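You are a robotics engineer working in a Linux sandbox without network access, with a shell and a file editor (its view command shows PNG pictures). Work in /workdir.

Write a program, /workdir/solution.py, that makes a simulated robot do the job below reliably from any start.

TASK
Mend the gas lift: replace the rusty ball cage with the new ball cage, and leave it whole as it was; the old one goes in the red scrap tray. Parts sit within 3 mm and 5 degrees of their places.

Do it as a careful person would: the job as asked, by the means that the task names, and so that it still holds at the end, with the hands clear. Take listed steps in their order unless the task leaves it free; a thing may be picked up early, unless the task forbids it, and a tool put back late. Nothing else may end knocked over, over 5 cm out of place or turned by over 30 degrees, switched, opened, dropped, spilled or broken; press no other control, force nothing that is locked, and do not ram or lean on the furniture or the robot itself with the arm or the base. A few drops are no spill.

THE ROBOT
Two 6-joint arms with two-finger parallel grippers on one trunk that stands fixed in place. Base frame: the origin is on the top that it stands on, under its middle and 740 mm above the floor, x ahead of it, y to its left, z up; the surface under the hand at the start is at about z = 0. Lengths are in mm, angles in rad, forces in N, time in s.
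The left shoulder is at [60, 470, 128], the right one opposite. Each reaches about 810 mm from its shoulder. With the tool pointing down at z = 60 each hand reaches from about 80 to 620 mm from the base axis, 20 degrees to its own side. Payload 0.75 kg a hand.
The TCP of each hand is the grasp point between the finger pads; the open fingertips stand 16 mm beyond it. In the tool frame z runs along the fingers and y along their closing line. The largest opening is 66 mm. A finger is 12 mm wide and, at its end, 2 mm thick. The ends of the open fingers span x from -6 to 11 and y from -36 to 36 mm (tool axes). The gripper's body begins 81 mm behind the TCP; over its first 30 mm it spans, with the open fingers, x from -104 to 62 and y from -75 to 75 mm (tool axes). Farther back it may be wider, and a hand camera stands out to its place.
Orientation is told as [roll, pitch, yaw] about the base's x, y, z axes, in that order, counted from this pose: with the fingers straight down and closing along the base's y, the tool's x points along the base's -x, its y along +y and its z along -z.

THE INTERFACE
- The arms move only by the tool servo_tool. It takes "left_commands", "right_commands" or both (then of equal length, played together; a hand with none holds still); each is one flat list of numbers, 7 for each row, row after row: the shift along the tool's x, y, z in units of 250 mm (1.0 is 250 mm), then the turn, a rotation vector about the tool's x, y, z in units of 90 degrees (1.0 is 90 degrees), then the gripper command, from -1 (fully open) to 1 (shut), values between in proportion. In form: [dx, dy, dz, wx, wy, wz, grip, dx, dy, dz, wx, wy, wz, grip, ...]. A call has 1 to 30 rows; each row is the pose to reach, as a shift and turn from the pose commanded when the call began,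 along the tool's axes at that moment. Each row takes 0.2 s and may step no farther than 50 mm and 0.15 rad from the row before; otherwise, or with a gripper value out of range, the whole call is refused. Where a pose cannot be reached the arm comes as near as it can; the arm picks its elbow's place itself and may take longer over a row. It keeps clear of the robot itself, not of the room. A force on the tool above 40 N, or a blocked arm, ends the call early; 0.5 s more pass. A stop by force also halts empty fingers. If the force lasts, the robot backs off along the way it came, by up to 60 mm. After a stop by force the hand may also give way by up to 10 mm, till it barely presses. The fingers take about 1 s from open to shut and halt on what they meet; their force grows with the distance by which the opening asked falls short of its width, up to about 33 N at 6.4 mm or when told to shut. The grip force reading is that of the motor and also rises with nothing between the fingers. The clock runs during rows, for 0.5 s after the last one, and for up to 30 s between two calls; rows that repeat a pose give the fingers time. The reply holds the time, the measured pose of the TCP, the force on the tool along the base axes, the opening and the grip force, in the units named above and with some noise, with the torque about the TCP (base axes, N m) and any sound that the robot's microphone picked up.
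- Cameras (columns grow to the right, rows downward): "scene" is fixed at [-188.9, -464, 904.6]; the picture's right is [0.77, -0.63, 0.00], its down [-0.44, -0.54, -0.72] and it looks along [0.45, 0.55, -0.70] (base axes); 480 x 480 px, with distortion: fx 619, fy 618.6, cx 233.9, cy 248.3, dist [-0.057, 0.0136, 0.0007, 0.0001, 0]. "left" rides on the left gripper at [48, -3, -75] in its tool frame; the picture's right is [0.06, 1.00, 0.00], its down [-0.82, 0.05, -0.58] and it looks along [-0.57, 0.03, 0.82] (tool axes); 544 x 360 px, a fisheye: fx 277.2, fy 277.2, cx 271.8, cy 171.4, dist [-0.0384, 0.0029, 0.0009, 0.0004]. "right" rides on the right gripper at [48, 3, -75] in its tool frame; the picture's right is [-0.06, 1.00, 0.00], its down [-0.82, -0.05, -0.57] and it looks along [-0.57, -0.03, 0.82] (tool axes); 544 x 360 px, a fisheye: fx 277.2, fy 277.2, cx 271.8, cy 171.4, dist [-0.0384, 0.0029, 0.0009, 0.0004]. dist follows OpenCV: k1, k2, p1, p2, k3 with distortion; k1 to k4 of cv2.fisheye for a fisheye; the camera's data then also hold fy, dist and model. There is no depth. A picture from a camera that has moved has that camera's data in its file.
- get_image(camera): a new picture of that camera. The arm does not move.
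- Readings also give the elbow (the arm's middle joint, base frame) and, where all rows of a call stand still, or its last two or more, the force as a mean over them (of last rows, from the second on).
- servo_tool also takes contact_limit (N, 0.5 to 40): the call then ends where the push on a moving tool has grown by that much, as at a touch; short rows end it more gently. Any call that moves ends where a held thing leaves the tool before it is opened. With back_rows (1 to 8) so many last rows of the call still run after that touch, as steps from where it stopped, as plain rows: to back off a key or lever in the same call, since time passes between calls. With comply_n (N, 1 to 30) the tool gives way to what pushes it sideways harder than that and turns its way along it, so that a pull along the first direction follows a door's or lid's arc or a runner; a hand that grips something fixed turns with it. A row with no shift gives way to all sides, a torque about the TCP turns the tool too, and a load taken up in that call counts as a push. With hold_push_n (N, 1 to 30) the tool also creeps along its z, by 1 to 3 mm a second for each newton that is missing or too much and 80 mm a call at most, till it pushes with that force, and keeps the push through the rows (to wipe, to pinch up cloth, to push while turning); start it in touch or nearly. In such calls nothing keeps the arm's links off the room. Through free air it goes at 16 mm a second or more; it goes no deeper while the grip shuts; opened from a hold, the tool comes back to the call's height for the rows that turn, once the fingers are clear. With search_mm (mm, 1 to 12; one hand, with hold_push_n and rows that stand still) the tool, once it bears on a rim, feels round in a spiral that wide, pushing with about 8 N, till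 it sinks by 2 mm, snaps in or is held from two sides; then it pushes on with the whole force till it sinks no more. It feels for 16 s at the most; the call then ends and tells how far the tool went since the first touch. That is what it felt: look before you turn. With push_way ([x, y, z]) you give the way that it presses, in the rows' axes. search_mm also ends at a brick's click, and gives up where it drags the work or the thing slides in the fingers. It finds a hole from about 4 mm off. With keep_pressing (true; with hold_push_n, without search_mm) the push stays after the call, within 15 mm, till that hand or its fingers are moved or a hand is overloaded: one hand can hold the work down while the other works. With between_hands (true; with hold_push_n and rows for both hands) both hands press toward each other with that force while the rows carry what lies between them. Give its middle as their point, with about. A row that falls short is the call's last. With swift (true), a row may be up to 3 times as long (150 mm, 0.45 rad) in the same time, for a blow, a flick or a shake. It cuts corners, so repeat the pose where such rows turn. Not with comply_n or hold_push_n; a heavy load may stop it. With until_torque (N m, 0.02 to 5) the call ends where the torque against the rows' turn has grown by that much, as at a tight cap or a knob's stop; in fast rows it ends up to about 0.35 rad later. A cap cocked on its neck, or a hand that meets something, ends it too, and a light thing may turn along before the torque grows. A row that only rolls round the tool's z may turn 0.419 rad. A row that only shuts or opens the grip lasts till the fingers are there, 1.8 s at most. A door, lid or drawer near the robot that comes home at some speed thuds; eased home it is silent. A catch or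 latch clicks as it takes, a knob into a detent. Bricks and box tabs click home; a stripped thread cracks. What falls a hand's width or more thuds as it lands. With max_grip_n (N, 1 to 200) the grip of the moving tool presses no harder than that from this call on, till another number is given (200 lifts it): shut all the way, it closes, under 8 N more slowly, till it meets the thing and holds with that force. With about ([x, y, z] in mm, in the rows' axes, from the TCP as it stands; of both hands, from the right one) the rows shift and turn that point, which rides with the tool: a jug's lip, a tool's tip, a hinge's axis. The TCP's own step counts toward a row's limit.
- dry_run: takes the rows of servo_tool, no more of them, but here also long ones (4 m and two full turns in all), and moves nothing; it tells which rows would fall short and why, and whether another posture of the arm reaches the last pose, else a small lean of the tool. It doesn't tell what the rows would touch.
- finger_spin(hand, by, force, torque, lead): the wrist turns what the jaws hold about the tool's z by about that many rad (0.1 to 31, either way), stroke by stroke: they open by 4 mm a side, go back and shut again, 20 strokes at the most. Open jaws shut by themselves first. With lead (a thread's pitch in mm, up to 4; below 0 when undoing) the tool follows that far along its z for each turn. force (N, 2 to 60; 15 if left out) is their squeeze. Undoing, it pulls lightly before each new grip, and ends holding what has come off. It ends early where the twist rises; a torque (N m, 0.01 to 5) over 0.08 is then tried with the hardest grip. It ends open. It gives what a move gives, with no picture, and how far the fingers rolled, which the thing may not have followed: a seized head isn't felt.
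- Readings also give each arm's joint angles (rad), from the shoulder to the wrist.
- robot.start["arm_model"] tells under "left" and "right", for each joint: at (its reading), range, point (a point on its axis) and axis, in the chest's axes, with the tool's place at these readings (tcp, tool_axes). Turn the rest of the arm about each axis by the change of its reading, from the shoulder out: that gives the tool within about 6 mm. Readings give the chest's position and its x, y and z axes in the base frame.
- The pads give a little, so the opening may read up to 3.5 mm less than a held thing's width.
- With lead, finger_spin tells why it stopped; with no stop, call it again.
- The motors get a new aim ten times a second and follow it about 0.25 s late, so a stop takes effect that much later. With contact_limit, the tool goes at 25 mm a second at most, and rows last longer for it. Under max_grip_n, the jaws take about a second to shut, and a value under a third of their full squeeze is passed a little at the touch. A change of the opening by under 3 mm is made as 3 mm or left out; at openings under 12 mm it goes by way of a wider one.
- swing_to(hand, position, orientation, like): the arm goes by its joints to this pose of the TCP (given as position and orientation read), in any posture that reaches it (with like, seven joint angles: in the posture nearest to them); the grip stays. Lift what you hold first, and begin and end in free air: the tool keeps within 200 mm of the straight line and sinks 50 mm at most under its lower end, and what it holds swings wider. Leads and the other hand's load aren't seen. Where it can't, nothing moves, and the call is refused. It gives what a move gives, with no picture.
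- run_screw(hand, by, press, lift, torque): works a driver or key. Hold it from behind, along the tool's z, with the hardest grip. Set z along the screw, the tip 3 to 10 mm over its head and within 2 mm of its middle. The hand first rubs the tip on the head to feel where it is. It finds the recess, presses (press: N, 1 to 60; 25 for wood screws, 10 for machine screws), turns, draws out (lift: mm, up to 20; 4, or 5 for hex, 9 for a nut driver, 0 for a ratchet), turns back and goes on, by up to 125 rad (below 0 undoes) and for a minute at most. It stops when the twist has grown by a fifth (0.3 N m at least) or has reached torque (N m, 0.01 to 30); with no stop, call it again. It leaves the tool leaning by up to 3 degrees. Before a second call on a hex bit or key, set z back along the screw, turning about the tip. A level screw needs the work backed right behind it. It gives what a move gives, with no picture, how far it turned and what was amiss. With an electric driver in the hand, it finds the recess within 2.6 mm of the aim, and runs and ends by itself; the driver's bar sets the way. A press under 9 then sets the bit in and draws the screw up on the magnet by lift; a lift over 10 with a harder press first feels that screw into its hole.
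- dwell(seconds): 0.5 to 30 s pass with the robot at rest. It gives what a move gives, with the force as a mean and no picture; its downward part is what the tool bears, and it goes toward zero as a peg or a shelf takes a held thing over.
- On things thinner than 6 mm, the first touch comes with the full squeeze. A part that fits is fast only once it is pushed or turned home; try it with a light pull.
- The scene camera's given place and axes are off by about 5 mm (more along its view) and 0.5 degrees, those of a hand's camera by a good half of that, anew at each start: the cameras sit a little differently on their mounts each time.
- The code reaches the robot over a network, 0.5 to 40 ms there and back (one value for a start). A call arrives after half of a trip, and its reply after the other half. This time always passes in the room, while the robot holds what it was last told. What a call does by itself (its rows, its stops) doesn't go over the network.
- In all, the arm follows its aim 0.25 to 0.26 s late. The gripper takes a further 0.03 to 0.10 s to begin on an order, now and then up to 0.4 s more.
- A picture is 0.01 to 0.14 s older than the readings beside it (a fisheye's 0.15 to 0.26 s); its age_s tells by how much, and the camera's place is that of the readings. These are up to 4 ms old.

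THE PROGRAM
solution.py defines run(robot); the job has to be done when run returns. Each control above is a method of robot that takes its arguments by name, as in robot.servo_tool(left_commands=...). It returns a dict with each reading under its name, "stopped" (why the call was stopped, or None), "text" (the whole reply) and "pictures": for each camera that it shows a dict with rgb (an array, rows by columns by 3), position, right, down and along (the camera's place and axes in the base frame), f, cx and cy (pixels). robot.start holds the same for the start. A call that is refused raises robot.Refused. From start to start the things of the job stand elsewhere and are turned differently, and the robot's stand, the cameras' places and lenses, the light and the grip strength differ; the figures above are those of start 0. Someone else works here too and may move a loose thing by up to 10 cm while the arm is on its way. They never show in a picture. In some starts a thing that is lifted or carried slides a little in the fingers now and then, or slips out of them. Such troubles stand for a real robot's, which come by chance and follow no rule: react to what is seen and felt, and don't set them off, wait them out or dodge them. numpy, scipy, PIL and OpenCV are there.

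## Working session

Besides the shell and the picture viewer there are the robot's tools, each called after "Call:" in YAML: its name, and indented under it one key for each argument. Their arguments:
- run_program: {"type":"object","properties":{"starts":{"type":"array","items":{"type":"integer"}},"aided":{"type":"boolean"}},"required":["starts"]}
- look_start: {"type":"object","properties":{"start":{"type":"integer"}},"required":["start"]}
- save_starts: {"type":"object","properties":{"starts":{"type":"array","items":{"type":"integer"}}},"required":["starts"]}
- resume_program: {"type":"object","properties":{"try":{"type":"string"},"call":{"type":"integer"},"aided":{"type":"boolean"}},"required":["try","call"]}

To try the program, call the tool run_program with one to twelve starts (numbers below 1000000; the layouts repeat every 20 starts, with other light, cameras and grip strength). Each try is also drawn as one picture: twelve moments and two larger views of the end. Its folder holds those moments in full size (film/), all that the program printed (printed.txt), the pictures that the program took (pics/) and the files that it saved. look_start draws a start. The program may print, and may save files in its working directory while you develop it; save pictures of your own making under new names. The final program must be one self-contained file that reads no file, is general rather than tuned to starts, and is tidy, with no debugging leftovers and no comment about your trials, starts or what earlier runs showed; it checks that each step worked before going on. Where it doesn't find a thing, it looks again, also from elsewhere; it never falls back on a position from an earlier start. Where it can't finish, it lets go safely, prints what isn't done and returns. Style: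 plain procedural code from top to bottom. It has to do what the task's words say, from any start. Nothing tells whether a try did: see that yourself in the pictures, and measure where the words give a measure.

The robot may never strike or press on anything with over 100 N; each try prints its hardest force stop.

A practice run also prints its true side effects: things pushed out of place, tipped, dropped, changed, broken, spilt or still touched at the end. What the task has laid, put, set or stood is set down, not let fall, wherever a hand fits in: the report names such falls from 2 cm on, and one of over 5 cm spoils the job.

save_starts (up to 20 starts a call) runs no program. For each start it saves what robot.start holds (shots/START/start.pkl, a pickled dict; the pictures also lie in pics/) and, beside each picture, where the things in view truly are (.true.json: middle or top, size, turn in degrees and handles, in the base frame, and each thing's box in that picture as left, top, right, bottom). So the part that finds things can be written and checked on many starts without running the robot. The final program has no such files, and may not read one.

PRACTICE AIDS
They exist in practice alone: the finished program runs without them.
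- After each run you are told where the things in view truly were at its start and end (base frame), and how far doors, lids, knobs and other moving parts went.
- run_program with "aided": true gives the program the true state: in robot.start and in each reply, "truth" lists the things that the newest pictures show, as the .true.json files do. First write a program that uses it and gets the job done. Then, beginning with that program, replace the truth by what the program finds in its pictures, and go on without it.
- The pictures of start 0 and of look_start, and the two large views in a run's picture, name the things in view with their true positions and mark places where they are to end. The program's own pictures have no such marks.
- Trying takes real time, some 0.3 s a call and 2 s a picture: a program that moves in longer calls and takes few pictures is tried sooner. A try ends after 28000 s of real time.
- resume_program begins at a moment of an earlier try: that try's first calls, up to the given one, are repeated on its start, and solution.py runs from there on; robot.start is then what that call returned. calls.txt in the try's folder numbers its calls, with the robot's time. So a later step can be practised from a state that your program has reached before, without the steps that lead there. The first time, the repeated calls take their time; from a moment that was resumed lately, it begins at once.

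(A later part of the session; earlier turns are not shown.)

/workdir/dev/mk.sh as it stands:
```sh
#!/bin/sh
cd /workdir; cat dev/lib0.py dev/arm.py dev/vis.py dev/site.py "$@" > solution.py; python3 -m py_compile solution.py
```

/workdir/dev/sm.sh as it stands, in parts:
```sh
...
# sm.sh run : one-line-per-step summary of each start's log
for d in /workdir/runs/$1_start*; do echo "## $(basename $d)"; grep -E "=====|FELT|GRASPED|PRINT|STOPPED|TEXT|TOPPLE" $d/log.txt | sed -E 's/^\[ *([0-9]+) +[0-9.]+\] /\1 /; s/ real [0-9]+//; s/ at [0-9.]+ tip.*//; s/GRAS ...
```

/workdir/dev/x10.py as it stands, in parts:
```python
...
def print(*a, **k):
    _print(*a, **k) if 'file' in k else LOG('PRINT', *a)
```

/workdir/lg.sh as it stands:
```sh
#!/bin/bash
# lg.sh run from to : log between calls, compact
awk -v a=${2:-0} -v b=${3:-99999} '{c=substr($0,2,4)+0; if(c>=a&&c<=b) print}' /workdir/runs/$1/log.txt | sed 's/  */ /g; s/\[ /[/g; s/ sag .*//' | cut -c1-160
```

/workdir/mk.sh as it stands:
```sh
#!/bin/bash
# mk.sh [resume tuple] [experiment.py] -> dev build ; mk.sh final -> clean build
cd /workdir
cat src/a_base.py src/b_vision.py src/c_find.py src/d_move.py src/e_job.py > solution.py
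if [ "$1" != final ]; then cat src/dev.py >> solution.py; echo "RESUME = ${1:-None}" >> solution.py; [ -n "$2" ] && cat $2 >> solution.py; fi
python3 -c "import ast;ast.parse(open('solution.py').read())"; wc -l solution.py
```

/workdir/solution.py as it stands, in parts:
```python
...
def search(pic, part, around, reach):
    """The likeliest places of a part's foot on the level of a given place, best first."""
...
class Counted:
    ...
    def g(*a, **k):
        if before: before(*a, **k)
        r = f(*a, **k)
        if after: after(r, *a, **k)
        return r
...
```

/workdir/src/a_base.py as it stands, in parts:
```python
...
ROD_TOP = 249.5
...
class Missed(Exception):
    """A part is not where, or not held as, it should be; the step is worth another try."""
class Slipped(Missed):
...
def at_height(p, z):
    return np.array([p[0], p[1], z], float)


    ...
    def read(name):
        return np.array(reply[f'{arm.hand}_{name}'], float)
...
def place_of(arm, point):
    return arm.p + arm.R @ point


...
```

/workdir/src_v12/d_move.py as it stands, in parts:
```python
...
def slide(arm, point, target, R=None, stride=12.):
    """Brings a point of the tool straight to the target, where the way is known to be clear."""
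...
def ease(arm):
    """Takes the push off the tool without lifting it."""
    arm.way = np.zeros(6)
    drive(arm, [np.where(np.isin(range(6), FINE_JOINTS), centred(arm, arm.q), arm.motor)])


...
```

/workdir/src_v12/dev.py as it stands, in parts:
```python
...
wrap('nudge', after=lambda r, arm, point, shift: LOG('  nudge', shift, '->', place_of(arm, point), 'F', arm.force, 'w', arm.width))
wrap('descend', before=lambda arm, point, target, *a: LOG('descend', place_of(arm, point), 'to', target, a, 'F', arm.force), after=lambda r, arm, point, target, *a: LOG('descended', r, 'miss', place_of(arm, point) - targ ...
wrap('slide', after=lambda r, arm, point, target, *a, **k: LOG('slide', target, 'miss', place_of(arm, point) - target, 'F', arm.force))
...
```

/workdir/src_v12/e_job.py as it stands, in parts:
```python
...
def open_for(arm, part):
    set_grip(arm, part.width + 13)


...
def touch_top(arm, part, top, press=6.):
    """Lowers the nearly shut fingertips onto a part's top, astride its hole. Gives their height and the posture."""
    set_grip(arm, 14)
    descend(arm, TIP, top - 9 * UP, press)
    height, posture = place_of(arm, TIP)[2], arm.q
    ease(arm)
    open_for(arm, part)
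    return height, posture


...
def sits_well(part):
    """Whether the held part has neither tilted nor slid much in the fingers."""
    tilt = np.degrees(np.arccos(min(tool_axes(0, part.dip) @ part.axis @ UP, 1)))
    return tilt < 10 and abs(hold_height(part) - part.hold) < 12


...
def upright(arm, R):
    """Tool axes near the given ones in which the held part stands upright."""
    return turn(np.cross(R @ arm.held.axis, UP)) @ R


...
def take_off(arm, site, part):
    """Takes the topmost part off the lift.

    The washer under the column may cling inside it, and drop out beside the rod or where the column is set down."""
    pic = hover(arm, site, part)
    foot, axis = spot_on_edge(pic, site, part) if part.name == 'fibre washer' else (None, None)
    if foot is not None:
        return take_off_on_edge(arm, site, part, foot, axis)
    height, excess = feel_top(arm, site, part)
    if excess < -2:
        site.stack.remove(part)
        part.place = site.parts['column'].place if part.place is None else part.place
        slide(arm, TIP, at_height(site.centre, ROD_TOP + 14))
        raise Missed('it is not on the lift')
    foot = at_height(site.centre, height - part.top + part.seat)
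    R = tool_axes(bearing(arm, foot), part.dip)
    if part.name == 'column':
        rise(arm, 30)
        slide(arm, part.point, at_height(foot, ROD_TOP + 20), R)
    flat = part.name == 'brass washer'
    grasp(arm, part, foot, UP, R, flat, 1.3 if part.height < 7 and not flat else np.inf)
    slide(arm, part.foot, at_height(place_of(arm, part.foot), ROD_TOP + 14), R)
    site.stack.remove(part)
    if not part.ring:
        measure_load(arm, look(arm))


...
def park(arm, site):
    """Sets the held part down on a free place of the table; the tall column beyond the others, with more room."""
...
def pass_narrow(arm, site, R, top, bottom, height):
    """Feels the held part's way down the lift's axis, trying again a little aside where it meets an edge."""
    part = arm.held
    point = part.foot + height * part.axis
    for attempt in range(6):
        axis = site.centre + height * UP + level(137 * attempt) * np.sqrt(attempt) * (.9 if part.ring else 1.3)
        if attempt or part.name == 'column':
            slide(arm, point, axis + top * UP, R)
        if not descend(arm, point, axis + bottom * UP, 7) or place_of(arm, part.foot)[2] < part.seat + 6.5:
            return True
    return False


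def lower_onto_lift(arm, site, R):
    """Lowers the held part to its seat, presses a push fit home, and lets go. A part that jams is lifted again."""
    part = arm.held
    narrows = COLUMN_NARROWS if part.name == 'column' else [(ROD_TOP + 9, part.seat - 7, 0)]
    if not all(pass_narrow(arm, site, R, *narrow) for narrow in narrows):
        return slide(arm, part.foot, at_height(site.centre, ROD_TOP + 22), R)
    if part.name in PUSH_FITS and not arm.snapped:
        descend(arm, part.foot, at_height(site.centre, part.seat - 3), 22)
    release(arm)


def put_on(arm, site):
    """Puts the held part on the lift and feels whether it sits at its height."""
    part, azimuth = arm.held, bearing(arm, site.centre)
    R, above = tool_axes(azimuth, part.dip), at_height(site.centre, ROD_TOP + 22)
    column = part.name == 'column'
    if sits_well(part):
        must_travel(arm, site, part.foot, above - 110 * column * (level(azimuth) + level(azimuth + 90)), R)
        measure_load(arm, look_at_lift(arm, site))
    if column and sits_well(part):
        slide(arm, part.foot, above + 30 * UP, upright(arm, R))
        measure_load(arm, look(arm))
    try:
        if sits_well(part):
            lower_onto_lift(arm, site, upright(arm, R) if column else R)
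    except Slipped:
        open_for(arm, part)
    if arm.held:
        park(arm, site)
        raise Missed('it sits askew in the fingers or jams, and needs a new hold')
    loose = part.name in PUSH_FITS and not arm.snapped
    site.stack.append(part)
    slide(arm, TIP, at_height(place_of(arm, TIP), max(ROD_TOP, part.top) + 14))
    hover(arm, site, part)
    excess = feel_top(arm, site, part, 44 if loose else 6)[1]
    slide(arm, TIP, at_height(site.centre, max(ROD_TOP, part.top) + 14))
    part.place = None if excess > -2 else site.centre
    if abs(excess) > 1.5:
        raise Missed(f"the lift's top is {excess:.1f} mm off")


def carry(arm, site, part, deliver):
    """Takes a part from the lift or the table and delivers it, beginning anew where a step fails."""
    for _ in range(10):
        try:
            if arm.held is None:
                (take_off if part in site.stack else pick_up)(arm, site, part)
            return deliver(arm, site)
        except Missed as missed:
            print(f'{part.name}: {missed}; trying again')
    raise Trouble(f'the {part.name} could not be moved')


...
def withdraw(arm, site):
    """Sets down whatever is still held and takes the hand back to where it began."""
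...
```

```bash
cd /workdir; for r in 043 044 049 051 055; do for d in runs/${r}_start*; do if grep -q "column: it sits askew" $d/printed.txt; then echo "## $d"; awk '/===== column put_on/{f=1} f&&/descended|PRINT|load col|FELT/{print} /===== brass washer put_on/{f=0}' $d/log.txt | sed -E 's/^\[ *([0-9]+) +[0-9.]+\] /\1 /; s/descended //; s/miss //; s/load column/L/; s/ +/ /g; s/PRINT column: it sits.*/ASKEW/; s/ at [0-9.]+ tip.*//' | tr '\n' '|' | cut -c1-900; echo; fi; done; done; ./lg.sh 065_start170 546 560 | cut -c1-120
```

```text
## runs/043_start120
574 True [-4.5 -2.3 3.1]|579 L [ 81.6 4.1 127.8] [-31.8 -1.3]|581 L [ 75.4 0.4 134.4] [-30.7 -0.2]|591 True [ 3.7 0.3 16.4]|594 ASKEW|617 True [-2.8 -0.8 2.6]|622 L [ 52.7 0.2 105.5] [-28.8 -0.2]|624 L [ 53.4 0.7 105.1] [-28.9 -0.4]|636 False [0.0 0.0 0.5]|644 False [ 0.6 -0.3 0.3]|661 True [0.8 0.0 7.1]|677 True [-0.1 -0.1 9.1]|679 FELT column 0.1|

## runs/044_start132
657 True [0.4 0.1 3.4]|662 L [ 82.1 -2.4 128.4] [-31.5 0.9]|664 L [ 81.6 -2.3 128.9] [-31.5 0.9]|676 True [ 2.2 0.2 16.6]|679 ASKEW|711 False [-2.5 -0.7 0.2]|715 L [ 54.8 -0.1 102.1] [-29.0 -0.0]|717 L [ 54.5 -0.1 102.3] [-28.9 -0.0]|729 False [-0.5 -0.1 -0.2]|740 False [ 0.7 -0.2 0.5]|749 True [ 0.3 0.4 28.4]|758 True [ 0.6 -0.9 28.2]|774 True [-0.4 -0.4 7.7]|789 True [-0.1 -0.1 8.8]|791 FELT column -0.2|

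## runs/044_start141
593 False [-2.1 0.6 0.4]|597 L [ 73.1 -0.4 124.3] [-29.8 0.1]|599 L [ 72.8 -0.5 124.6] [-29.8 0.1]|603 True [ 2.3 0.8 36.7]|606 L [ 83.7 -0.5 142.1] [-31.0 0.3]|616 True [ 3.9 -1.4 15.9]|619 ASKEW|680 False [-1.7 -0.5 0.0]|684 L [ 55.5 -0.5 101.2] [-29.9 0.2]|686 L [ 55.6 -0.5 101.1] [-30.0 0.3]|697 False [-0.2 -0.1 -1.1]|707 False [-0.3 -0.4 -0.2]|723 True [-0.1 -0.6 7.2]|739 True [ 0.3 -0.2 9.1]|741 FELT column 0.1|

## runs/044_start155
531 True [-3.3 -0.8 4.5]|536 L [ 63.8 2.9 102.4] [-31.7 -0.9]|538 L [ 64.3 3.2 102.1] [-31.8 -0.9]|546 True [0.4 1.4 9.9]|558 True [0.8 1.9 9.5]|571 False [-1.1 -0.8 0.3]|582 False [-1.5 -1.3 -0.9]|590 True [-0.2 -0.1 38.3]|595 True [ 0.8 -0.4 33.3]|603 True [ 0.0 0.3 27.1]|610 True [-0.2 1.3 27.6]|621 True [ 0.8 0.7 27.6]|632 True [-0.8 1.3 27.4]|635 L [ 63.8 0.0 102.0] [-31.6 -0.0]|645 True [ 2.8 1.0 18.3]|648 ASKEW|675 True [-2.2 -0.4 2.1]|680 L [ 57.4 -0.9 103.2] [-30.2 0.4]|682 L [ 57.0 -0.2 103.4] [-30.2 0.1]|690 False [0.1 0.1 0.5]|700 False [-0.0 0.2 0.4]|718 True [0.4 0.2 7.7]|733 True [ 0.2 -0.0 8.8]|735 FELT column -0.2|

## runs/049_start151
540 True [-4.2 -0.1 4.4]|545 L [ 57.8 -0.8 104.9] [-30.5 0.4]|547 L [ 57.1 -0.9 105.3] [-30.5 0.3]|559 False [ 0.2 -0.0 -0.4]|569 False [ 0.8 -0.4 -0.4]|577 True [ 0.7 0.4 29.3]|586 True [ 1.0 0.5 29.0]|595 True [ 0.7 0.5 29.7]|604 True [ 0.4 0.1 30.0]|613 True [ 2.0 -0.1 29.9]|622 True [ 0.1 0.7 30.2]|625 L [ 57.7 0.2 105.2] [-30.8 -0.1]|635 True [ 3.5 0.6 19.3]|638 ASKEW|675 True [-1.6 -0.6 3.3]|680 L [ 57.0 -0.2 104.1] [-30.0 0.1]|682 L [ 56.8 -0.2 104.2] [-30.0 0.1]|693 False [-0.4 0.4 0.2]|701 False [ 0.1 -0.3 -0.1]|717 True [ 0.7 -0.0 8.7]|733 True [-0.2 0.2 8.8]|735 FELT column -0.2|

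## runs/051_start166
473 True [-3.4 -0.6 6.3]|478 L [ 57.3 -0.9 106.9] [-29.9 0.4]|480 L [ 57.2 -1.0 107.0] [-29.9 0.5]|490 False [-0.7 -0.2 -1.0]|500 False [-0.8 1.0 -0.2]|508 True [-0.1 0.6 30.2]|517 True [ 0.4 0.6 30.1]|525 True [-0.2 1.8 30.3]|534 True [-0.1 0.4 30.7]|544 True [ 1.1 1.1 32.1]|551 True [-1.2 2.3 36.4]|554 L [ 59.0 1.1 106.7] [-31.0 -0.7]|563 True [ 1.6 -0.2 17.9]|566 ASKEW|595 True [-2.9 -0.7 3.5]|600 L [ 56.2 1.1 104.9] [-29.7 -0.6]|602 L [ 56.2 1.0 105.0] [-29.7 -0.6]|612 False [-0.2 -1.1 0.4]|622 False [-1.0 0.3 -0.9]|630 True [-0.3 0.5 30.4]|649 True [-0.2 0.7 9.7]|665 True [0.3 0.5 8.6]|667 FELT column -0.4|

## runs/055_start176
531 True [-0.4 -1.1 2.6]|536 L [ 58.3 1.1 102.2] [-30.5 -0.6]|538 L [ 58.3 1.0 102.2] [-30.5 -0.6]|545 False [ 1.4 -1.2 -1.6]|554 False [0.4 0.3 0.2]|562 True [ 0.1 0.1 28.9]|571 True [ 0.6 -0.0 28.9]|580 True [ 0.2 0.4 29.0]|588 True [ 0.3 -0.0 28.9]|596 True [ 1.6 -0.1 31.6]|605 True [-0.2 0.8 29.0]|608 L [ 58.9 1.0 102.0] [-30.9 -0.6]|617 True [ 2.7 -1.2 18.3]|620 ASKEW|650 True [-3.3 -0.4 4.0]|655 L [ 62.2 2.9 102.5] [-31.2 -1.0]|657 L [ 58.3 -0.1 105.0] [-31.1 0.1]|667 False [-0.1 0.3 0.3]|676 False [ 0.6 -0.8 0.0]|686 True [ 0.5 0.4 27.5]|695 True [ 0.9 -0.4 27.8]|704 True [ 0.5 0.6 27.8]|723 True [ 0.3 -0.5 7.2]|739 True [-0.5 -0.0 9.1]|741 FELT column 0.1|

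[546 537.2] nudge [-0.1 -0.5 -0.6] -> [285.0 -152.6 143.2] F [1.6 3.8 0.0] w 48.1
[546 537.2] descended False miss [0.2 0.6 0.2]
[547 539.1] slide [284.9 -153.2 207.0] miss [-1.5 -0.9 0.8] F [0.7 3.3 -2.8]
[547 539.1] descend [283.4 -154.1 207.8] to [284.9 -153.2 171.0] (7,) F [0.7 3.3 -2.8]
[548 539.8] nudge [1.0 0.6 -2.2] -> [284.2 -154.3 206.4] F [-0.9 2.5 4.5] w 48.1
[549 540.5] nudge [0.4 0.7 -2.2] -> [285.5 -153.0 204.1] F [1.6 2.5 0.6] w 48.1
[550 541.2] nudge [-0.4 -0.1 -2.2] -> [285.0 -152.9 201.9] F [2.2 1.9 0.5] w 48.1
[551 541.9] nudge [-0.1 -0.3 -2.2] -> [285.3 -153.1 201.1] F [1.7 2.1 0.4] w 48.1
[552 542.6] nudge [-0.3 -0.1 -2.2] -> [285.2 -153.0 199.0] F [2.3 2.7 1.2] w 48.1
[553 543.3] nudge [-0.2 -0.2 -2.2] -> [284.8 -153.4 196.5] F [2.9 4.7 0.5] w 48.1
[554 544.0] nudge [0.0 0.1 -2.2] -> [284.3 -153.4 194.6] F [3.7 4.9 1.0] w 48.1
[555 544.8] nudge [0.4 0.1 -2.3] -> [285.0 -153.3 191.5] F [1.2 5.4 1.1] w 48.1
[556 545.5] nudge [-0.1 0.1 -2.3] -> [284.8 -153.3 188.0] F [2.3 2.5 -0.5] w 48.1
[557 546.2] nudge [0.0 0.0 -2.1] -> [284.7 -153.2 186.4] F [2.2 2.5 1.2] w 48.1
[558 546.9] nudge [0.1 -0.0 -2.1] -> [284.6 -153.1 185.5] F [-0.3 3.1 2.9] w 48.1
[559 547.6] nudge [0.2 -0.1 -2.2] -> [284.9 -152.6 185.4] F [-2.5 1.8 8.6] w 48.1
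[559 547.6] descended True miss [0.1 0.6 14.4]
[560 549.1] slide [283.9 -152.4 207.0] miss [0.1 -1.4 0.1] F [-2.1 -0.9 -8.9]
[560 549.1] descend [284.0 -153.8 207.1] to [283.9 -152.4 171.0] (7,) F [-2.1 -0.9 -8.9]
```

```bash
cd /workdir; python3 - <<'E'
p='/workdir/src/e_job.py'; s=open(p).read()
def rep(a,b):
    global s
    assert s.count(a)==1,a
    s=s.replace(a,b)
rep('''    """Takes the topmost part off the lift.

    The washer under the column may cling inside it, and drop out beside the rod or where the column is set down."""
''','''    """Takes the topmost part off the lift, after feeling that it is there. If not, it is to be sought by the column."""
''')
rep('''    for attempt in range(6):
        axis = site.centre''','''    for attempt in range(6 if part.ring else 9):
        axis = site.centre''')
rep('''        return slide(arm, part.foot, at_height(site.centre, ROD_TOP + 22), R)
''','''        ease(arm)
        return slide(arm, part.foot, at_height(place_of(arm, part.foot), ROD_TOP + 22), R)
''')
rep('''    try:
        if sits_well(part):
            lower_onto_lift(arm, site, upright(arm, R) if column else R)
    except Slipped:
        open_for(arm, part)
    if arm.held:
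        park(arm, site)
        raise Missed('it sits askew in the fingers or jams, and needs a new hold')
''','''    if not sits_well(part):
        park(arm, site)
        raise Missed('it sits askew in the fingers')
    try:
        lower_onto_lift(arm, site, upright(arm, R) if column else R)
    except Slipped:
        open_for(arm, part)
    if arm.held:
        park(arm, site)
        if column:
            reseat(arm, site, site.stack[-1])
        raise Missed('it jams and needs a new hold')
''')
rep('''def carry(arm, site, part, deliver):''','''def reseat(arm, site, part):
    """Takes a part that may have been disturbed off the lift, and puts it on again."""
    for deliver in (park, put_on):
        carry(arm, site, part, deliver)


def carry(arm, site, part, deliver):''')
open(p,'w').write(s)
E
awk 'length>120{print FILENAME": "FNR}' src/[a-e]_*.py; sed -n '/^def put_on/,/^def lower_here/p' src/e_job.py; ls runs/055_start176/s_*; grep "=====" runs/055_start176/log.txt | cut -c1-70;  grep "=====" runs/049_start151/log.txt | grep column
```

```text
def put_on(arm, site):
    """Puts the held part on the lift and feels whether it sits at its height."""
    part, azimuth = arm.held, bearing(arm, site.centre)
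    R, above = tool_axes(azimuth, part.dip), at_height(site.centre, ROD_TOP + 22)
    column = part.name == 'column'
    if sits_well(part):
        must_travel(arm, site, part.foot, above - 110 * column * (level(azimuth) + level(azimuth + 90)), R)
        measure_load(arm, look_at_lift(arm, site))
    if column and sits_well(part):
        slide(arm, part.foot, above + 30 * UP, upright(arm, R))
        measure_load(arm, look(arm))
    if not sits_well(part):
        park(arm, site)
        raise Missed('it sits askew in the fingers')
    try:
        lower_onto_lift(arm, site, upright(arm, R) if column else R)
    except Slipped:
        open_for(arm, part)
    if arm.held:
        park(arm, site)
        if column:
            reseat(arm, site, site.stack[-1])
        raise Missed('it jams and needs a new hold')
    loose = part.name in PUSH_FITS and not arm.snapped
    site.stack.append(part)
    slide(arm, TIP, at_height(place_of(arm, TIP), max(ROD_TOP, part.top) + 14))
    hover(arm, site, part)
    excess = feel_top(arm, site, part, 44 if loose else 6)[1]
    slide(arm, TIP, at_height(site.centre, max(ROD_TOP, part.top) + 14))
    part.place = None if excess > -2 else site.centre
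    if abs(excess) > 1.5:
        raise Missed(f"the lift's top is {excess:.1f} mm off")


def reseat(arm, site, part):
    """Takes a part that may have been disturbed off the lift, and puts it on again."""
    for deliver in (park, put_on):
        carry(arm, site, part, deliver)


def carry(arm, site, part, deliver):
    """Takes a part from the lift or the table and delivers it, beginning anew where a step fails."""
    for _ in range(10):
        try:
            if arm.held is None:
                (take_off if part in site.stack else pick_up)(arm, site, part)
            return deliver(arm, site)
        except Missed as missed:
            print(f'{part.name}: {missed}; trying again')
    raise Trouble(f'the {part.name} could not be moved')


def lower_here(arm, site):
runs/055_start176/s_108.pkl
runs/055_start176/s_151.pkl
runs/055_start176/s_196.pkl
runs/055_start176/s_228.pkl
runs/055_start176/s_270.pkl
runs/055_start176/s_341.pkl
runs/055_start176/s_38.pkl
runs/055_start176/s_4.pkl
runs/055_start176/s_404.pkl
runs/055_start176/s_466.pkl
runs/055_start176/s_74.pkl
runs/055_start176/s_742.pkl
runs/055_start176/s_799.pkl
runs/055_start176/s_862.pkl
[   4    5.8] ===== cap park real 11
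[  38   42.8] ===== clip park real 80
[  74   82.4] ===== brass washer park real 116
[ 108  123.2] ===== column park real 187
[ 151  177.1] ===== fibre washer park real 255
[ 196  225.4] ===== race park real 313
[ 228  262.6] ===== rusty cage scrap real 364
[ 270  309.9] ===== new cage put_on real 417
[ 341  385.5] ===== race put_on real 536
[ 404  450.2] ===== fibre washer put_on real 641
[ 466  514.1] ===== column put_on real 777
[ 742  776.5] ===== brass washer put_on real 1184
[ 799  836.9] ===== clip put_on real 1286
[ 862  899.2] ===== cap put_on real 1361
[ 108  121.7] ===== column park real 172
[ 165  193.1] ===== column park real 262
[ 517  612.5] ===== column put_on real 724
```

```bash
cd /workdir; cat > dev/x14.py <<'E'
def experiment(arm, site):
    global pass_narrow
    real, state_ = pass_narrow, [0]
    def once(arm, site, R, top, bottom, height):
        ok = real(arm, site, R, top, bottom, height)
        if height == 105:
            print('last narrow', ok); state_[0] += 1
            return ok and state_[0] > 1
        return ok
    pass_narrow = once
    for name in ('column', 'brass washer', 'clip', 'cap'): carry(arm, site, site.parts[name], put_on)
    withdraw(arm, site)
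E
./mk.sh "('055_start176',466,10,14)" dev/x14.py
```

```text
1469 solution.py
```

Call:
resume_program:
  try: "055_start176"
  call: 466
  aided: true

```text
start 176: the program ran to its end; ended at 1101 s after 578 calls; force stops 0; side effects: none; picture: runs/070_start176/film.png
truly, at the start (base frame, mm): new ball cage middle [238.0, 12.0, 22.0], turned -90.0 degrees; outer column middle [358.0, -157.0, 153.0], turned -90.0 degrees; column end cap middle [358.0, -157.0, 243.0], turned -90.0 degrees; red scrap tray top [394.0, -3.0, 4.0], turned -94.0 degrees; arm pad middle [413.0, 378.0, 37.0], turned -90.0 degrees; pad plate middle [491.0, 378.0, 21.0], turned -90.0 degrees; height trigger middle [298.0, 738.0, 31.0], turned -90.0 degrees; armrest column middle [438.0, 764.0, 105.0], turned -90.0 degrees; armrest leaflet middle [637.0, 533.0, 133.0], turned -90.0 degrees; post collar middle [363.0, 778.0, 24.0], turned -90.0 degrees
truly, at the end (base frame, mm): new ball cage middle [358.0, -157.0, 219.0], turned -112.0 degrees; outer column middle [358.0, -157.0, 153.0], turned -86.0 degrees; column end cap middle [358.0, -157.0, 243.0], turned -88.0 degrees; rusty ball cage middle [393.0, -8.0, 7.0], turned -133.0 degrees; red scrap tray top [393.0, -9.0, 4.0], turned -94.0 degrees; arm pad middle [413.0, 378.0, 37.0], turned -90.0 degrees; pad plate middle [491.0, 378.0, 21.0], turned -90.0 degrees; height trigger middle [298.0, 738.0, 31.0], turned -90.0 degrees; armrest column middle [438.0, 764.0, 105.0], turned -90.0 degrees; armrest leaflet middle [637.0, 533.0, 133.0], turned -90.0 degrees; post collar middle [363.0, 778.0, 24.0], turned -90.0 degrees
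last narrow True
fibre washer: it is not on the lift; trying again
column: it jams and needs a new hold; trying again
last narrow True
```

```bash
cd /workdir
rm -rf src_v13; cp -r src src_v13; ./mk.sh final; awk 'length>120{print FNR}' solution.py; python3 - <<'E'
import ast,re,collections
src=open('/workdir/solution.py').read(); t=ast.parse(src)
loads=collections.Counter(n.id for n in ast.walk(t) if isinstance(n,ast.Name) and isinstance(n.ctx,ast.Load))
top=[]
for n in t.body:
    if isinstance(n,(ast.FunctionDef,ast.ClassDef)): top.append(n.name)
    if isinstance(n,ast.Assign): top+= [x.id for tg in n.targets for x in ast.walk(tg) if isinstance(x,ast.Name)]
    if isinstance(n,(ast.Import,ast.ImportFrom)): top+=[(a.asname or a.name) for a in n.names]
print('unused top', [n for n in top if not loads[n]], 'dups', [n for n,c in collections.Counter(top).items() if c>1])
import builtins
for f in ast.walk(t):
    if isinstance(f,ast.FunctionDef):
        st={n.id for n in ast.walk(f) if isinstance(n,ast.Name) and isinstance(n.ctx,ast.Store)}|{a.arg for g in ast.walk(f) if isinstance(g,(ast.FunctionDef,ast.Lambda)) for a in g.args.args}|{g.name for g in ast.walk(f) if isinstance(g,(ast.FunctionDef,ast.ExceptHandler)) and g is not f and g.name}
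        ld={n.id for n in ast.walk(f) if isinstance(n,ast.Name) and isinstance(n.ctx,ast.Load)}
        if f in t.body:
            if st-ld-{'_'}: print(f.name,'unused',st-ld-{'_'})
            und=ld-st-set(top)-set(dir(builtins))
            if und: print(f.name,'undefined',und)
print([l for l in src.split('\n') if re.search(r'truth|open\(|pickle|start \d|trial|debug|earlier',l)])
E
grep -n "#" solution.py | cut -c1-140
```

```text
1367 solution.py
unused top ['run'] dups []
lower_here unused {'site'}
[]
13:# The arm: its girth, its six moving joints, how far friction lets each trail its aim, how far each gives to the arm's
14:# weight per mm of lever, and how far each may be misread.
24:# The hand, in tool axes: the middle of the fingertips, a finger's outline and edges, and balls that cover the hand.
36:# The bench: the robot's trunk (x, y, radius, top), the TCP's height for crossing, and poses to look from (distance and
37:# azimuth from the shoulder, dip). Counted from the lift: the walls behind it and to its right, and about where the
38:# leaning leaflet has its near corner, with the edges that meet there.
50:# Ways up to the height for crossing, plainest first: the angle off the line to the shoulder, the distance to gain from
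51:# the shoulder where the hand is near it, and the hand's turn where it is far.
55:# The lift: its plate, and the profiles (radius, height) of its clamp and of what stays on it.
63:# The loose parts: heights of foot and top on the lift, diameter, profile inside the bevels, radius of the hole, height
64:# of the fingertips' hold, and tint. The grey ones are told apart by their brightness against the table's.
81:# Where the column has little room: its foot's height before and after, and the height of the point to keep on the axis.
97:# ---------------------------------------------------------------- geometry
130:# ---------------------------------------------------------------- the arm
264:# ---------------------------------------------------------------- shapes
312:# ---------------------------------------------------------------- pictures
446:# ---------------------------------------------------------------- finding things
597:# ---------------------------------------------------------------- moving about
795:# ---------------------------------------------------------------- looking about
972:# ---------------------------------------------------------------- handling the parts
1348:# ---------------------------------------------------------------- the job
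```

Call:
run_program:
  starts: [200,201,202,203,204,205,206,207,208,209,210,211]

```text
start 200: the program ran to its end; ended at 817 s after 743 calls; force stops 0; side effects: none; picture: runs/071_start200/film.png
truly, at the start (base frame, mm): new ball cage middle [167.0, 12.0, 22.0], turned -90.0 degrees; outer column middle [287.0, -157.0, 153.0], turned -90.0 degrees; column end cap middle [287.0, -157.0, 243.0], turned -90.0 degrees; red scrap tray top [313.0, -16.0, 4.0], turned -108.0 degrees; arm pad middle [342.0, 378.0, 37.0], turned -90.0 degrees; pad plate middle [420.0, 378.0, 21.0], turned -90.0 degrees; armrest leaflet middle [566.0, 533.0, 133.0], turned -90.0 degrees; armrest column middle [367.0, 764.0, 105.0], turned -90.0 degrees; height trigger middle [227.0, 738.0, 31.0], turned -90.0 degrees; post collar middle [292.0, 778.0, 24.0], turned -90.0 degrees
truly, at the end (base frame, mm): new ball cage middle [287.0, -157.0, 219.0], turned -107.0 degrees; outer column middle [287.0, -157.0, 153.0], turned -89.0 degrees; column end cap middle [287.0, -157.0, 243.0], turned -89.0 degrees; rusty ball cage middle [315.0, -16.0, 7.0], turned -147.0 degrees; red scrap tray top [312.0, -15.0, 4.0], turned -108.0 degrees; arm pad middle [342.0, 378.0, 37.0], turned -90.0 degrees; pad plate middle [420.0, 378.0, 21.0], turned -90.0 degrees; armrest leaflet middle [566.0, 533.0, 133.0], turned -90.0 degrees; armrest column middle [367.0, 764.0, 105.0], turned -90.0 degrees; height trigger middle [227.0, 738.0, 31.0], turned -90.0 degrees; post collar middle [292.0, 778.0, 24.0], turned -90.0 degrees
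Done: the new ball cage is in, the lift is whole, and the rusty cage lies in the scrap tray.

start 201: the program ran to its end; ended at 823 s after 788 calls; force stops 0; side effects: none; picture: runs/071_start201/film.png
truly, at the start (base frame, mm): new ball cage middle [238.0, 12.0, 22.0], turned -90.0 degrees; outer column middle [358.0, -157.0, 153.0], turned -90.0 degrees; column end cap middle [358.0, -157.0, 243.0], turned -90.0 degrees; red scrap tray top [366.0, -19.0, 4.0], turned -95.0 degrees; arm pad middle [413.0, 378.0, 37.0], turned -90.0 degrees; pad plate middle [491.0, 378.0, 21.0], turned -90.0 degrees; height trigger middle [298.0, 738.0, 31.0], turned -90.0 degrees; armrest column middle [438.0, 764.0, 105.0], turned -90.0 degrees; armrest leaflet middle [637.0, 533.0, 133.0], turned -90.0 degrees; post collar middle [363.0, 778.0, 24.0], turned -90.0 degrees
truly, at the end (base frame, mm): new ball cage middle [358.0, -157.0, 219.0], turned -112.0 degrees; outer column middle [358.0, -157.0, 153.0], turned -88.0 degrees; column end cap middle [358.0, -157.0, 243.0], turned -88.0 degrees; rusty ball cage middle [370.0, -18.0, 7.0], turned -80.0 degrees; red scrap tray top [366.0, -19.0, 4.0], turned -95.0 degrees; arm pad middle [413.0, 378.0, 37.0], turned -90.0 degrees; pad plate middle [491.0, 378.0, 21.0], turned -90.0 degrees; height trigger middle [298.0, 738.0, 31.0], turned -90.0 degrees; armrest column middle [438.0, 764.0, 105.0], turned -90.0 degrees; armrest leaflet middle [637.0, 533.0, 133.0], turned -90.0 degrees; post collar middle [363.0, 778.0, 24.0], turned -90.0 degrees
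fibre washer: the fingers did not shut squarely on it (23.1 mm); trying again
Done: the new ball cage is in, the lift is whole, and the rusty cage lies in the scrap tray.

start 202: the program ran to its end; ended at 901 s after 881 calls; force stops 0; side effects: none; picture: runs/071_start202/film.png
truly, at the start (base frame, mm): new ball cage middle [167.0, 83.0, 22.0], turned -90.0 degrees; outer column middle [287.0, -87.0, 153.0], turned -90.0 degrees; column end cap middle [287.0, -86.0, 243.0], turned -90.0 degrees; red scrap tray top [287.0, 102.0, 4.0], turned -59.0 degrees; arm pad middle [342.0, 449.0, 37.0], turned -90.0 degrees; pad plate middle [420.0, 449.0, 21.0], turned -90.0 degrees; armrest leaflet middle [566.0, 604.0, 133.0], turned -90.0 degrees; armrest column middle [367.0, 835.0, 105.0], turned -90.0 degrees
truly, at the end (base frame, mm): new ball cage middle [287.0, -87.0, 219.0], turned -102.0 degrees; outer column middle [287.0, -86.0, 153.0], turned -87.0 degrees; column end cap middle [287.0, -86.0, 243.0], turned -88.0 degrees; rusty ball cage middle [290.0, 99.0, 7.0], turned -110.0 degrees; red scrap tray top [292.0, 97.0, 4.0], turned -59.0 degrees; arm pad middle [342.0, 449.0, 37.0], turned -90.0 degrees; pad plate middle [420.0, 449.0, 21.0], turned -90.0 degrees; armrest leaflet middle [566.0, 604.0, 133.0], turned -90.0 degrees; armrest column middle [367.0, 835.0, 105.0], turned -90.0 degrees
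fibre washer: it is not on the lift; trying again
Done: the new ball cage is in, the lift is whole, and the rusty cage lies in the scrap tray.

start 203: the program ran to its end; ended at 761 s after 725 calls; force stops 0; side effects: none; picture: runs/071_start203/film.png
truly, at the start (base frame, mm): new ball cage middle [167.0, 12.0, 22.0], turned -90.0 degrees; outer column middle [287.0, -157.0, 153.0], turned -90.0 degrees; column end cap middle [287.0, -157.0, 243.0], turned -90.0 degrees; red scrap tray top [264.0, 73.0, 4.0], turned -101.0 degrees; arm pad middle [342.0, 378.0, 37.0], turned -90.0 degrees; pad plate middle [420.0, 378.0, 21.0], turned -90.0 degrees; armrest leaflet middle [566.0, 533.0, 133.0], turned -90.0 degrees; armrest column middle [367.0, 764.0, 105.0], turned -90.0 degrees; height trigger middle [227.0, 738.0, 31.0], turned -90.0 degrees; post collar middle [292.0, 778.0, 24.0], turned -90.0 degrees
truly, at the end (base frame, mm): new ball cage middle [287.0, -157.0, 219.0], turned -108.0 degrees; outer column middle [287.0, -157.0, 153.0], turned -86.0 degrees; column end cap middle [287.0, -157.0, 243.0], turned -88.0 degrees; rusty ball cage middle [265.0, 74.0, 7.0], turned -78.0 degrees; red scrap tray top [264.0, 72.0, 4.0], turned -101.0 degrees; arm pad middle [342.0, 378.0, 37.0], turned -90.0 degrees; pad plate middle [420.0, 378.0, 21.0], turned -90.0 degrees; armrest leaflet middle [566.0, 533.0, 133.0], turned -90.0 degrees; armrest column middle [367.0, 764.0, 105.0], turned -90.0 degrees; height trigger middle [227.0, 738.0, 31.0], turned -90.0 degrees; post collar middle [292.0, 778.0, 24.0], turned -90.0 degrees
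Done: the new ball cage is in, the lift is whole, and the rusty cage lies in the scrap tray.

start 204: the program ran to its end; ended at 797 s after 763 calls; force stops 0; side effects: none; picture: runs/071_start204/film.png
truly, at the start (base frame, mm): new ball cage middle [167.0, 83.0, 22.0], turned -90.0 degrees; outer column middle [287.0, -87.0, 153.0], turned -90.0 degrees; column end cap middle [287.0, -86.0, 243.0], turned -90.0 degrees; red scrap tray top [296.0, 99.0, 4.0], turned -121.0 degrees; arm pad middle [342.0, 449.0, 37.0], turned -90.0 degrees; pad plate middle [420.0, 449.0, 21.0], turned -90.0 degrees; armrest leaflet middle [566.0, 604.0, 133.0], turned -90.0 degrees; armrest column middle [367.0, 835.0, 105.0], turned -90.0 degrees
truly, at the end (base frame, mm): new ball cage middle [287.0, -87.0, 219.0], turned -104.0 degrees; outer column middle [287.0, -86.0, 153.0], turned -87.0 degrees; column end cap middle [287.0, -86.0, 243.0], turned -89.0 degrees; rusty ball cage middle [301.0, 93.0, 7.0], turned -113.0 degrees; red scrap tray top [300.0, 94.0, 4.0], turned -120.0 degrees; arm pad middle [342.0, 449.0, 37.0], turned -90.0 degrees; pad plate middle [420.0, 449.0, 21.0], turned -90.0 degrees; armrest leaflet middle [566.0, 604.0, 133.0], turned -90.0 degrees; armrest column middle [367.0, 835.0, 105.0], turned -90.0 degrees
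race: the fingers did not shut squarely on it (24.5 mm); trying again
Done: the new ball cage is in, the lift is whole, and the rusty cage lies in the scrap tray.

start 205: the program ran to its end; ended at 854 s after 835 calls; force stops 0; side effects: none; picture: runs/071_start205/film.png
truly, at the start (base frame, mm): new ball cage middle [132.0, 47.0, 22.0], turned -90.0 degrees; outer column middle [252.0, -122.0, 153.0], turned -90.0 degrees; column end cap middle [252.0, -122.0, 243.0], turned -90.0 degrees; red scrap tray top [238.0, 99.0, 4.0], turned -76.0 degrees; arm pad middle [307.0, 413.0, 37.0], turned -90.0 degrees; pad plate middle [385.0, 413.0, 21.0], turned -90.0 degrees; armrest leaflet middle [531.0, 568.0, 133.0], turned -90.0 degrees; armrest column middle [332.0, 799.0, 105.0], turned -90.0 degrees; height trigger middle [192.0, 773.0, 31.0], turned -90.0 degrees
truly, at the end (base frame, mm): new ball cage middle [252.0, -122.0, 219.0], turned -139.0 degrees; outer column middle [252.0, -121.0, 153.0], turned -87.0 degrees; column end cap middle [252.0, -121.0, 243.0], turned -90.0 degrees; rusty ball cage middle [243.0, 103.0, 7.0], turned -85.0 degrees; red scrap tray top [238.0, 100.0, 4.0], turned -76.0 degrees; arm pad middle [307.0, 413.0, 37.0], turned -90.0 degrees; pad plate middle [385.0, 413.0, 21.0], turned -90.0 degrees; armrest leaflet middle [531.0, 568.0, 133.0], turned -90.0 degrees; armrest column middle [332.0, 799.0, 105.0], turned -90.0 degrees; height trigger middle [192.0, 773.0, 31.0], turned -90.0 degrees
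fibre washer: it is not on the lift; trying again
Done: the new ball cage is in, the lift is whole, and the rusty cage lies in the scrap tray.

start 206: the program ran to its end; ended at 919 s after 895 calls; force stops 0; side effects: none; picture: runs/071_start206/film.png
truly, at the start (base frame, mm): new ball cage middle [238.0, 12.0, 22.0], turned -90.0 degrees; outer column middle [358.0, -157.0, 153.0], turned -90.0 degrees; column end cap middle [358.0, -157.0, 243.0], turned -90.0 degrees; red scrap tray top [352.0, 64.0, 4.0], turned -71.0 degrees; arm pad middle [413.0, 378.0, 37.0], turned -90.0 degrees; pad plate middle [491.0, 378.0, 21.0], turned -90.0 degrees; height trigger middle [298.0, 738.0, 31.0], turned -90.0 degrees; armrest column middle [438.0, 764.0, 105.0], turned -90.0 degrees; armrest leaflet middle [637.0, 533.0, 133.0], turned -90.0 degrees; post collar middle [363.0, 778.0, 24.0], turned -90.0 degrees
truly, at the end (base frame, mm): new ball cage middle [358.0, -157.0, 219.0], turned -114.0 degrees; outer column middle [358.0, -157.0, 153.0], turned -88.0 degrees; column end cap middle [358.0, -157.0, 243.0], turned -115.0 degrees; rusty ball cage middle [356.0, 65.0, 7.0], turned -76.0 degrees; red scrap tray top [351.0, 65.0, 4.0], turned -71.0 degrees; arm pad middle [413.0, 378.0, 37.0], turned -90.0 degrees; pad plate middle [491.0, 378.0, 21.0], turned -90.0 degrees; height trigger middle [298.0, 738.0, 31.0], turned -90.0 degrees; armrest column middle [438.0, 764.0, 105.0], turned -90.0 degrees; armrest leaflet middle [637.0, 533.0, 133.0], turned -90.0 degrees; post collar middle [363.0, 778.0, 24.0], turned -90.0 degrees
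fibre washer: it is not on the lift; trying again
column: it slipped out of the fingers; trying again
Done: the new ball cage is in, the lift is whole, and the rusty cage lies in the scrap tray.

start 207: the program ran to its end; ended at 811 s after 781 calls; force stops 0; side effects: none; picture: runs/071_start207/film.png
truly, at the start (base frame, mm): new ball cage middle [238.0, 12.0, 22.0], turned -90.0 degrees; outer column middle [358.0, -157.0, 153.0], turned -90.0 degrees; column end cap middle [358.0, -157.0, 243.0], turned -90.0 degrees; red scrap tray top [345.0, 67.0, 4.0], turned -102.0 degrees; arm pad middle [413.0, 378.0, 37.0], turned -90.0 degrees; pad plate middle [491.0, 378.0, 21.0], turned -90.0 degrees; height trigger middle [298.0, 738.0, 31.0], turned -90.0 degrees; armrest column middle [438.0, 764.0, 105.0], turned -90.0 degrees; armrest leaflet middle [637.0, 533.0, 133.0], turned -90.0 degrees; post collar middle [363.0, 778.0, 24.0], turned -90.0 degrees
truly, at the end (base frame, mm): new ball cage middle [358.0, -157.0, 219.0], turned -111.0 degrees; outer column middle [358.0, -157.0, 153.0], turned -84.0 degrees; column end cap middle [358.0, -157.0, 243.0], turned -89.0 degrees; rusty ball cage middle [346.0, 65.0, 7.0], turned -75.0 degrees; red scrap tray top [345.0, 67.0, 4.0], turned -102.0 degrees; arm pad middle [413.0, 378.0, 37.0], turned -90.0 degrees; pad plate middle [491.0, 378.0, 21.0], turned -90.0 degrees; height trigger middle [298.0, 738.0, 31.0], turned -90.0 degrees; armrest column middle [438.0, 764.0, 105.0], turned -90.0 degrees; armrest leaflet middle [637.0, 533.0, 133.0], turned -90.0 degrees; post collar middle [363.0, 778.0, 24.0], turned -90.0 degrees
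Done: the new ball cage is in, the lift is whole, and the rusty cage lies in the scrap tray.

start 208: the program ran to its end; ended at 745 s after 705 calls; force stops 0; side effects: none; picture: runs/071_start208/film.png
truly, at the start (base frame, mm): new ball cage middle [132.0, 47.0, 22.0], turned -90.0 degrees; outer column middle [252.0, -122.0, 153.0], turned -90.0 degrees; column end cap middle [252.0, -122.0, 243.0], turned -90.0 degrees; red scrap tray top [243.0, 89.0, 4.0], turned -78.0 degrees; arm pad middle [307.0, 413.0, 37.0], turned -90.0 degrees; pad plate middle [385.0, 413.0, 21.0], turned -90.0 degrees; armrest leaflet middle [531.0, 568.0, 133.0], turned -90.0 degrees; armrest column middle [332.0, 799.0, 105.0], turned -90.0 degrees; height trigger middle [192.0, 773.0, 31.0], turned -90.0 degrees
truly, at the end (base frame, mm): new ball cage middle [252.0, -122.0, 219.0], turned -71.0 degrees; outer column middle [251.0, -121.0, 153.0], turned -89.0 degrees; column end cap middle [251.0, -121.0, 243.0], turned -89.0 degrees; rusty ball cage middle [250.0, 88.0, 7.0], turned -103.0 degrees; red scrap tray top [249.0, 85.0, 4.0], turned -78.0 degrees; arm pad middle [307.0, 413.0, 37.0], turned -90.0 degrees; pad plate middle [385.0, 413.0, 21.0], turned -90.0 degrees; armrest leaflet middle [531.0, 568.0, 133.0], turned -90.0 degrees; armrest column middle [332.0, 799.0, 105.0], turned -90.0 degrees; height trigger middle [192.0, 773.0, 31.0], turned -90.0 degrees
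Done: the new ball cage is in, the lift is whole, and the rusty cage lies in the scrap tray.

start 209: the program ran to its end; ended at 882 s after 816 calls; force stops 0; side effects: none; picture: runs/071_start209/film.png
truly, at the start (base frame, mm): new ball cage middle [96.0, 83.0, 22.0], turned -90.0 degrees; outer column middle [217.0, -87.0, 153.0], turned -90.0 degrees; column end cap middle [216.0, -86.0, 243.0], turned -90.0 degrees; red scrap tray top [208.0, 113.0, 4.0], turned -61.0 degrees; arm pad middle [271.0, 449.0, 37.0], turned -90.0 degrees; pad plate middle [349.0, 449.0, 21.0], turned -90.0 degrees; armrest leaflet middle [495.0, 604.0, 133.0], turned -90.0 degrees; armrest column middle [296.0, 835.0, 105.0], turned -90.0 degrees
truly, at the end (base frame, mm): new ball cage middle [217.0, -86.0, 219.0], turned -69.0 degrees; outer column middle [217.0, -86.0, 153.0], turned -94.0 degrees; column end cap middle [217.0, -86.0, 243.0], turned -91.0 degrees; rusty ball cage middle [213.0, 109.0, 7.0], turned -120.0 degrees; red scrap tray top [212.0, 107.0, 4.0], turned -61.0 degrees; arm pad middle [271.0, 449.0, 37.0], turned -90.0 degrees; pad plate middle [349.0, 449.0, 21.0], turned -90.0 degrees; armrest leaflet middle [495.0, 604.0, 133.0], turned -90.0 degrees; armrest column middle [296.0, 835.0, 105.0], turned -90.0 degrees
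fibre washer: it is not on the lift; trying again
Done: the new ball cage is in, the lift is whole, and the rusty cage lies in the scrap tray.

start 210: the program ran to its end; ended at 869 s after 812 calls; force stops 0; side effects: none; picture: runs/071_start210/film.png
truly, at the start (base frame, mm): new ball cage middle [167.0, 12.0, 22.0], turned -90.0 degrees; outer column middle [287.0, -157.0, 153.0], turned -90.0 degrees; column end cap middle [287.0, -157.0, 243.0], turned -90.0 degrees; red scrap tray top [304.0, 9.0, 4.0], turned -57.0 degrees; arm pad middle [342.0, 378.0, 37.0], turned -90.0 degrees; pad plate middle [420.0, 378.0, 21.0], turned -90.0 degrees; armrest leaflet middle [566.0, 533.0, 133.0], turned -90.0 degrees; armrest column middle [367.0, 764.0, 105.0], turned -90.0 degrees; height trigger middle [227.0, 738.0, 31.0], turned -90.0 degrees; post collar middle [292.0, 778.0, 24.0], turned -90.0 degrees
truly, at the end (base frame, mm): new ball cage middle [287.0, -157.0, 219.0], turned -110.0 degrees; outer column middle [287.0, -157.0, 153.0], turned -80.0 degrees; column end cap middle [287.0, -157.0, 243.0], turned -87.0 degrees; rusty ball cage middle [306.0, 12.0, 7.0], turned -82.0 degrees; red scrap tray top [304.0, 10.0, 4.0], turned -57.0 degrees; arm pad middle [342.0, 378.0, 37.0], turned -90.0 degrees; pad plate middle [420.0, 378.0, 21.0], turned -90.0 degrees; armrest leaflet middle [566.0, 533.0, 133.0], turned -90.0 degrees; armrest column middle [367.0, 764.0, 105.0], turned -90.0 degrees; height trigger middle [227.0, 738.0, 31.0], turned -90.0 degrees; post collar middle [292.0, 778.0, 24.0], turned -90.0 degrees
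fibre washer: it is not on the lift; trying again
Done: the new ball cage is in, the lift is whole, and the rusty cage lies in the scrap tray.

start 211: the program ran to its end; ended at 796 s after 739 calls; force stops 0; side effects: none; picture: runs/071_start211/film.png
truly, at the start (base frame, mm): new ball cage middle [96.0, 83.0, 22.0], turned -90.0 degrees; outer column middle [217.0, -87.0, 153.0], turned -90.0 degrees; column end cap middle [216.0, -86.0, 243.0], turned -90.0 degrees; red scrap tray top [221.0, 69.0, 4.0], turned -118.0 degrees; arm pad middle [271.0, 449.0, 37.0], turned -90.0 degrees; pad plate middle [349.0, 449.0, 21.0], turned -90.0 degrees; armrest leaflet middle [495.0, 604.0, 133.0], turned -90.0 degrees; armrest column middle [296.0, 835.0, 105.0], turned -90.0 degrees
truly, at the end (base frame, mm): new ball cage middle [217.0, -87.0, 219.0], turned -89.0 degrees; outer column middle [216.0, -86.0, 153.0], turned -90.0 degrees; column end cap middle [216.0, -86.0, 243.0], turned -95.0 degrees; rusty ball cage middle [222.0, 64.0, 7.0], turned -162.0 degrees; red scrap tray top [221.0, 62.0, 4.0], turned -118.0 degrees; arm pad middle [271.0, 449.0, 37.0], turned -90.0 degrees; pad plate middle [349.0, 449.0, 21.0], turned -90.0 degrees; armrest leaflet middle [495.0, 604.0, 133.0], turned -90.0 degrees; armrest column middle [296.0, 835.0, 105.0], turned -90.0 degrees
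Done: the new ball cage is in, the lift is whole, and the rusty cage lies in the scrap tray.
```

```bash
cd /workdir && wc -l solution.py && python3 -m py_compile solution.py && echo compiled && grep -n -i -E "truth|open\(|pickle|imwrite|\.save" solution.py | head; ls -la solution.py; ls runs | tail -14; ls runs/071_start206
```

```text
1367 solution.py
compiled
-rw-r--r-- 1 agent agent 64601 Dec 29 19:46 solution.py
069_start2
070_start176
071_start200
071_start201
071_start202
071_start203
071_start204
071_start205
071_start206
071_start207
071_start208
071_start209
071_start210
071_start211
calls.txt
film
film.png
pics
printed.txt
solution.py
```

```bash
cd /workdir && for s in 200 201 202 203 204 205 206 207 208 209 210 211; do echo "== $s"; cat runs/071_start$s/printed.txt | cut -c1-200 | tail -15; done
```

```text
== 200
Done: the new ball cage is in, the lift is whole, and the rusty cage lies in the scrap tray.
== 201
fibre washer: the fingers did not shut squarely on it (23.1 mm); trying again
Done: the new ball cage is in, the lift is whole, and the rusty cage lies in the scrap tray.
== 202
fibre washer: it is not on the lift; trying again
Done: the new ball cage is in, the lift is whole, and the rusty cage lies in the scrap tray.
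== 203
Done: the new ball cage is in, the lift is whole, and the rusty cage lies in the scrap tray.
== 204
race: the fingers did not shut squarely on it (24.5 mm); trying again
Done: the new ball cage is in, the lift is whole, and the rusty cage lies in the scrap tray.
== 205
fibre washer: it is not on the lift; trying again
Done: the new ball cage is in, the lift is whole, and the rusty cage lies in the scrap tray.
== 206
fibre washer: it is not on the lift; trying again
column: it slipped out of the fingers; trying again
Done: the new ball cage is in, the lift is whole, and the rusty cage lies in the scrap tray.
== 207
Done: the new ball cage is in, the lift is whole, and the rusty cage lies in the scrap tray.
== 208
Done: the new ball cage is in, the lift is whole, and the rusty cage lies in the scrap tray.
== 209
fibre washer: it is not on the lift; trying again
Done: the new ball cage is in, the lift is whole, and the rusty cage lies in the scrap tray.
== 210
fibre washer: it is not on the lift; trying again
Done: the new ball cage is in, the lift is whole, and the rusty cage lies in the scrap tray.
== 211
Done: the new ball cage is in, the lift is whole, and the rusty cage lies in the scrap tray.
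```

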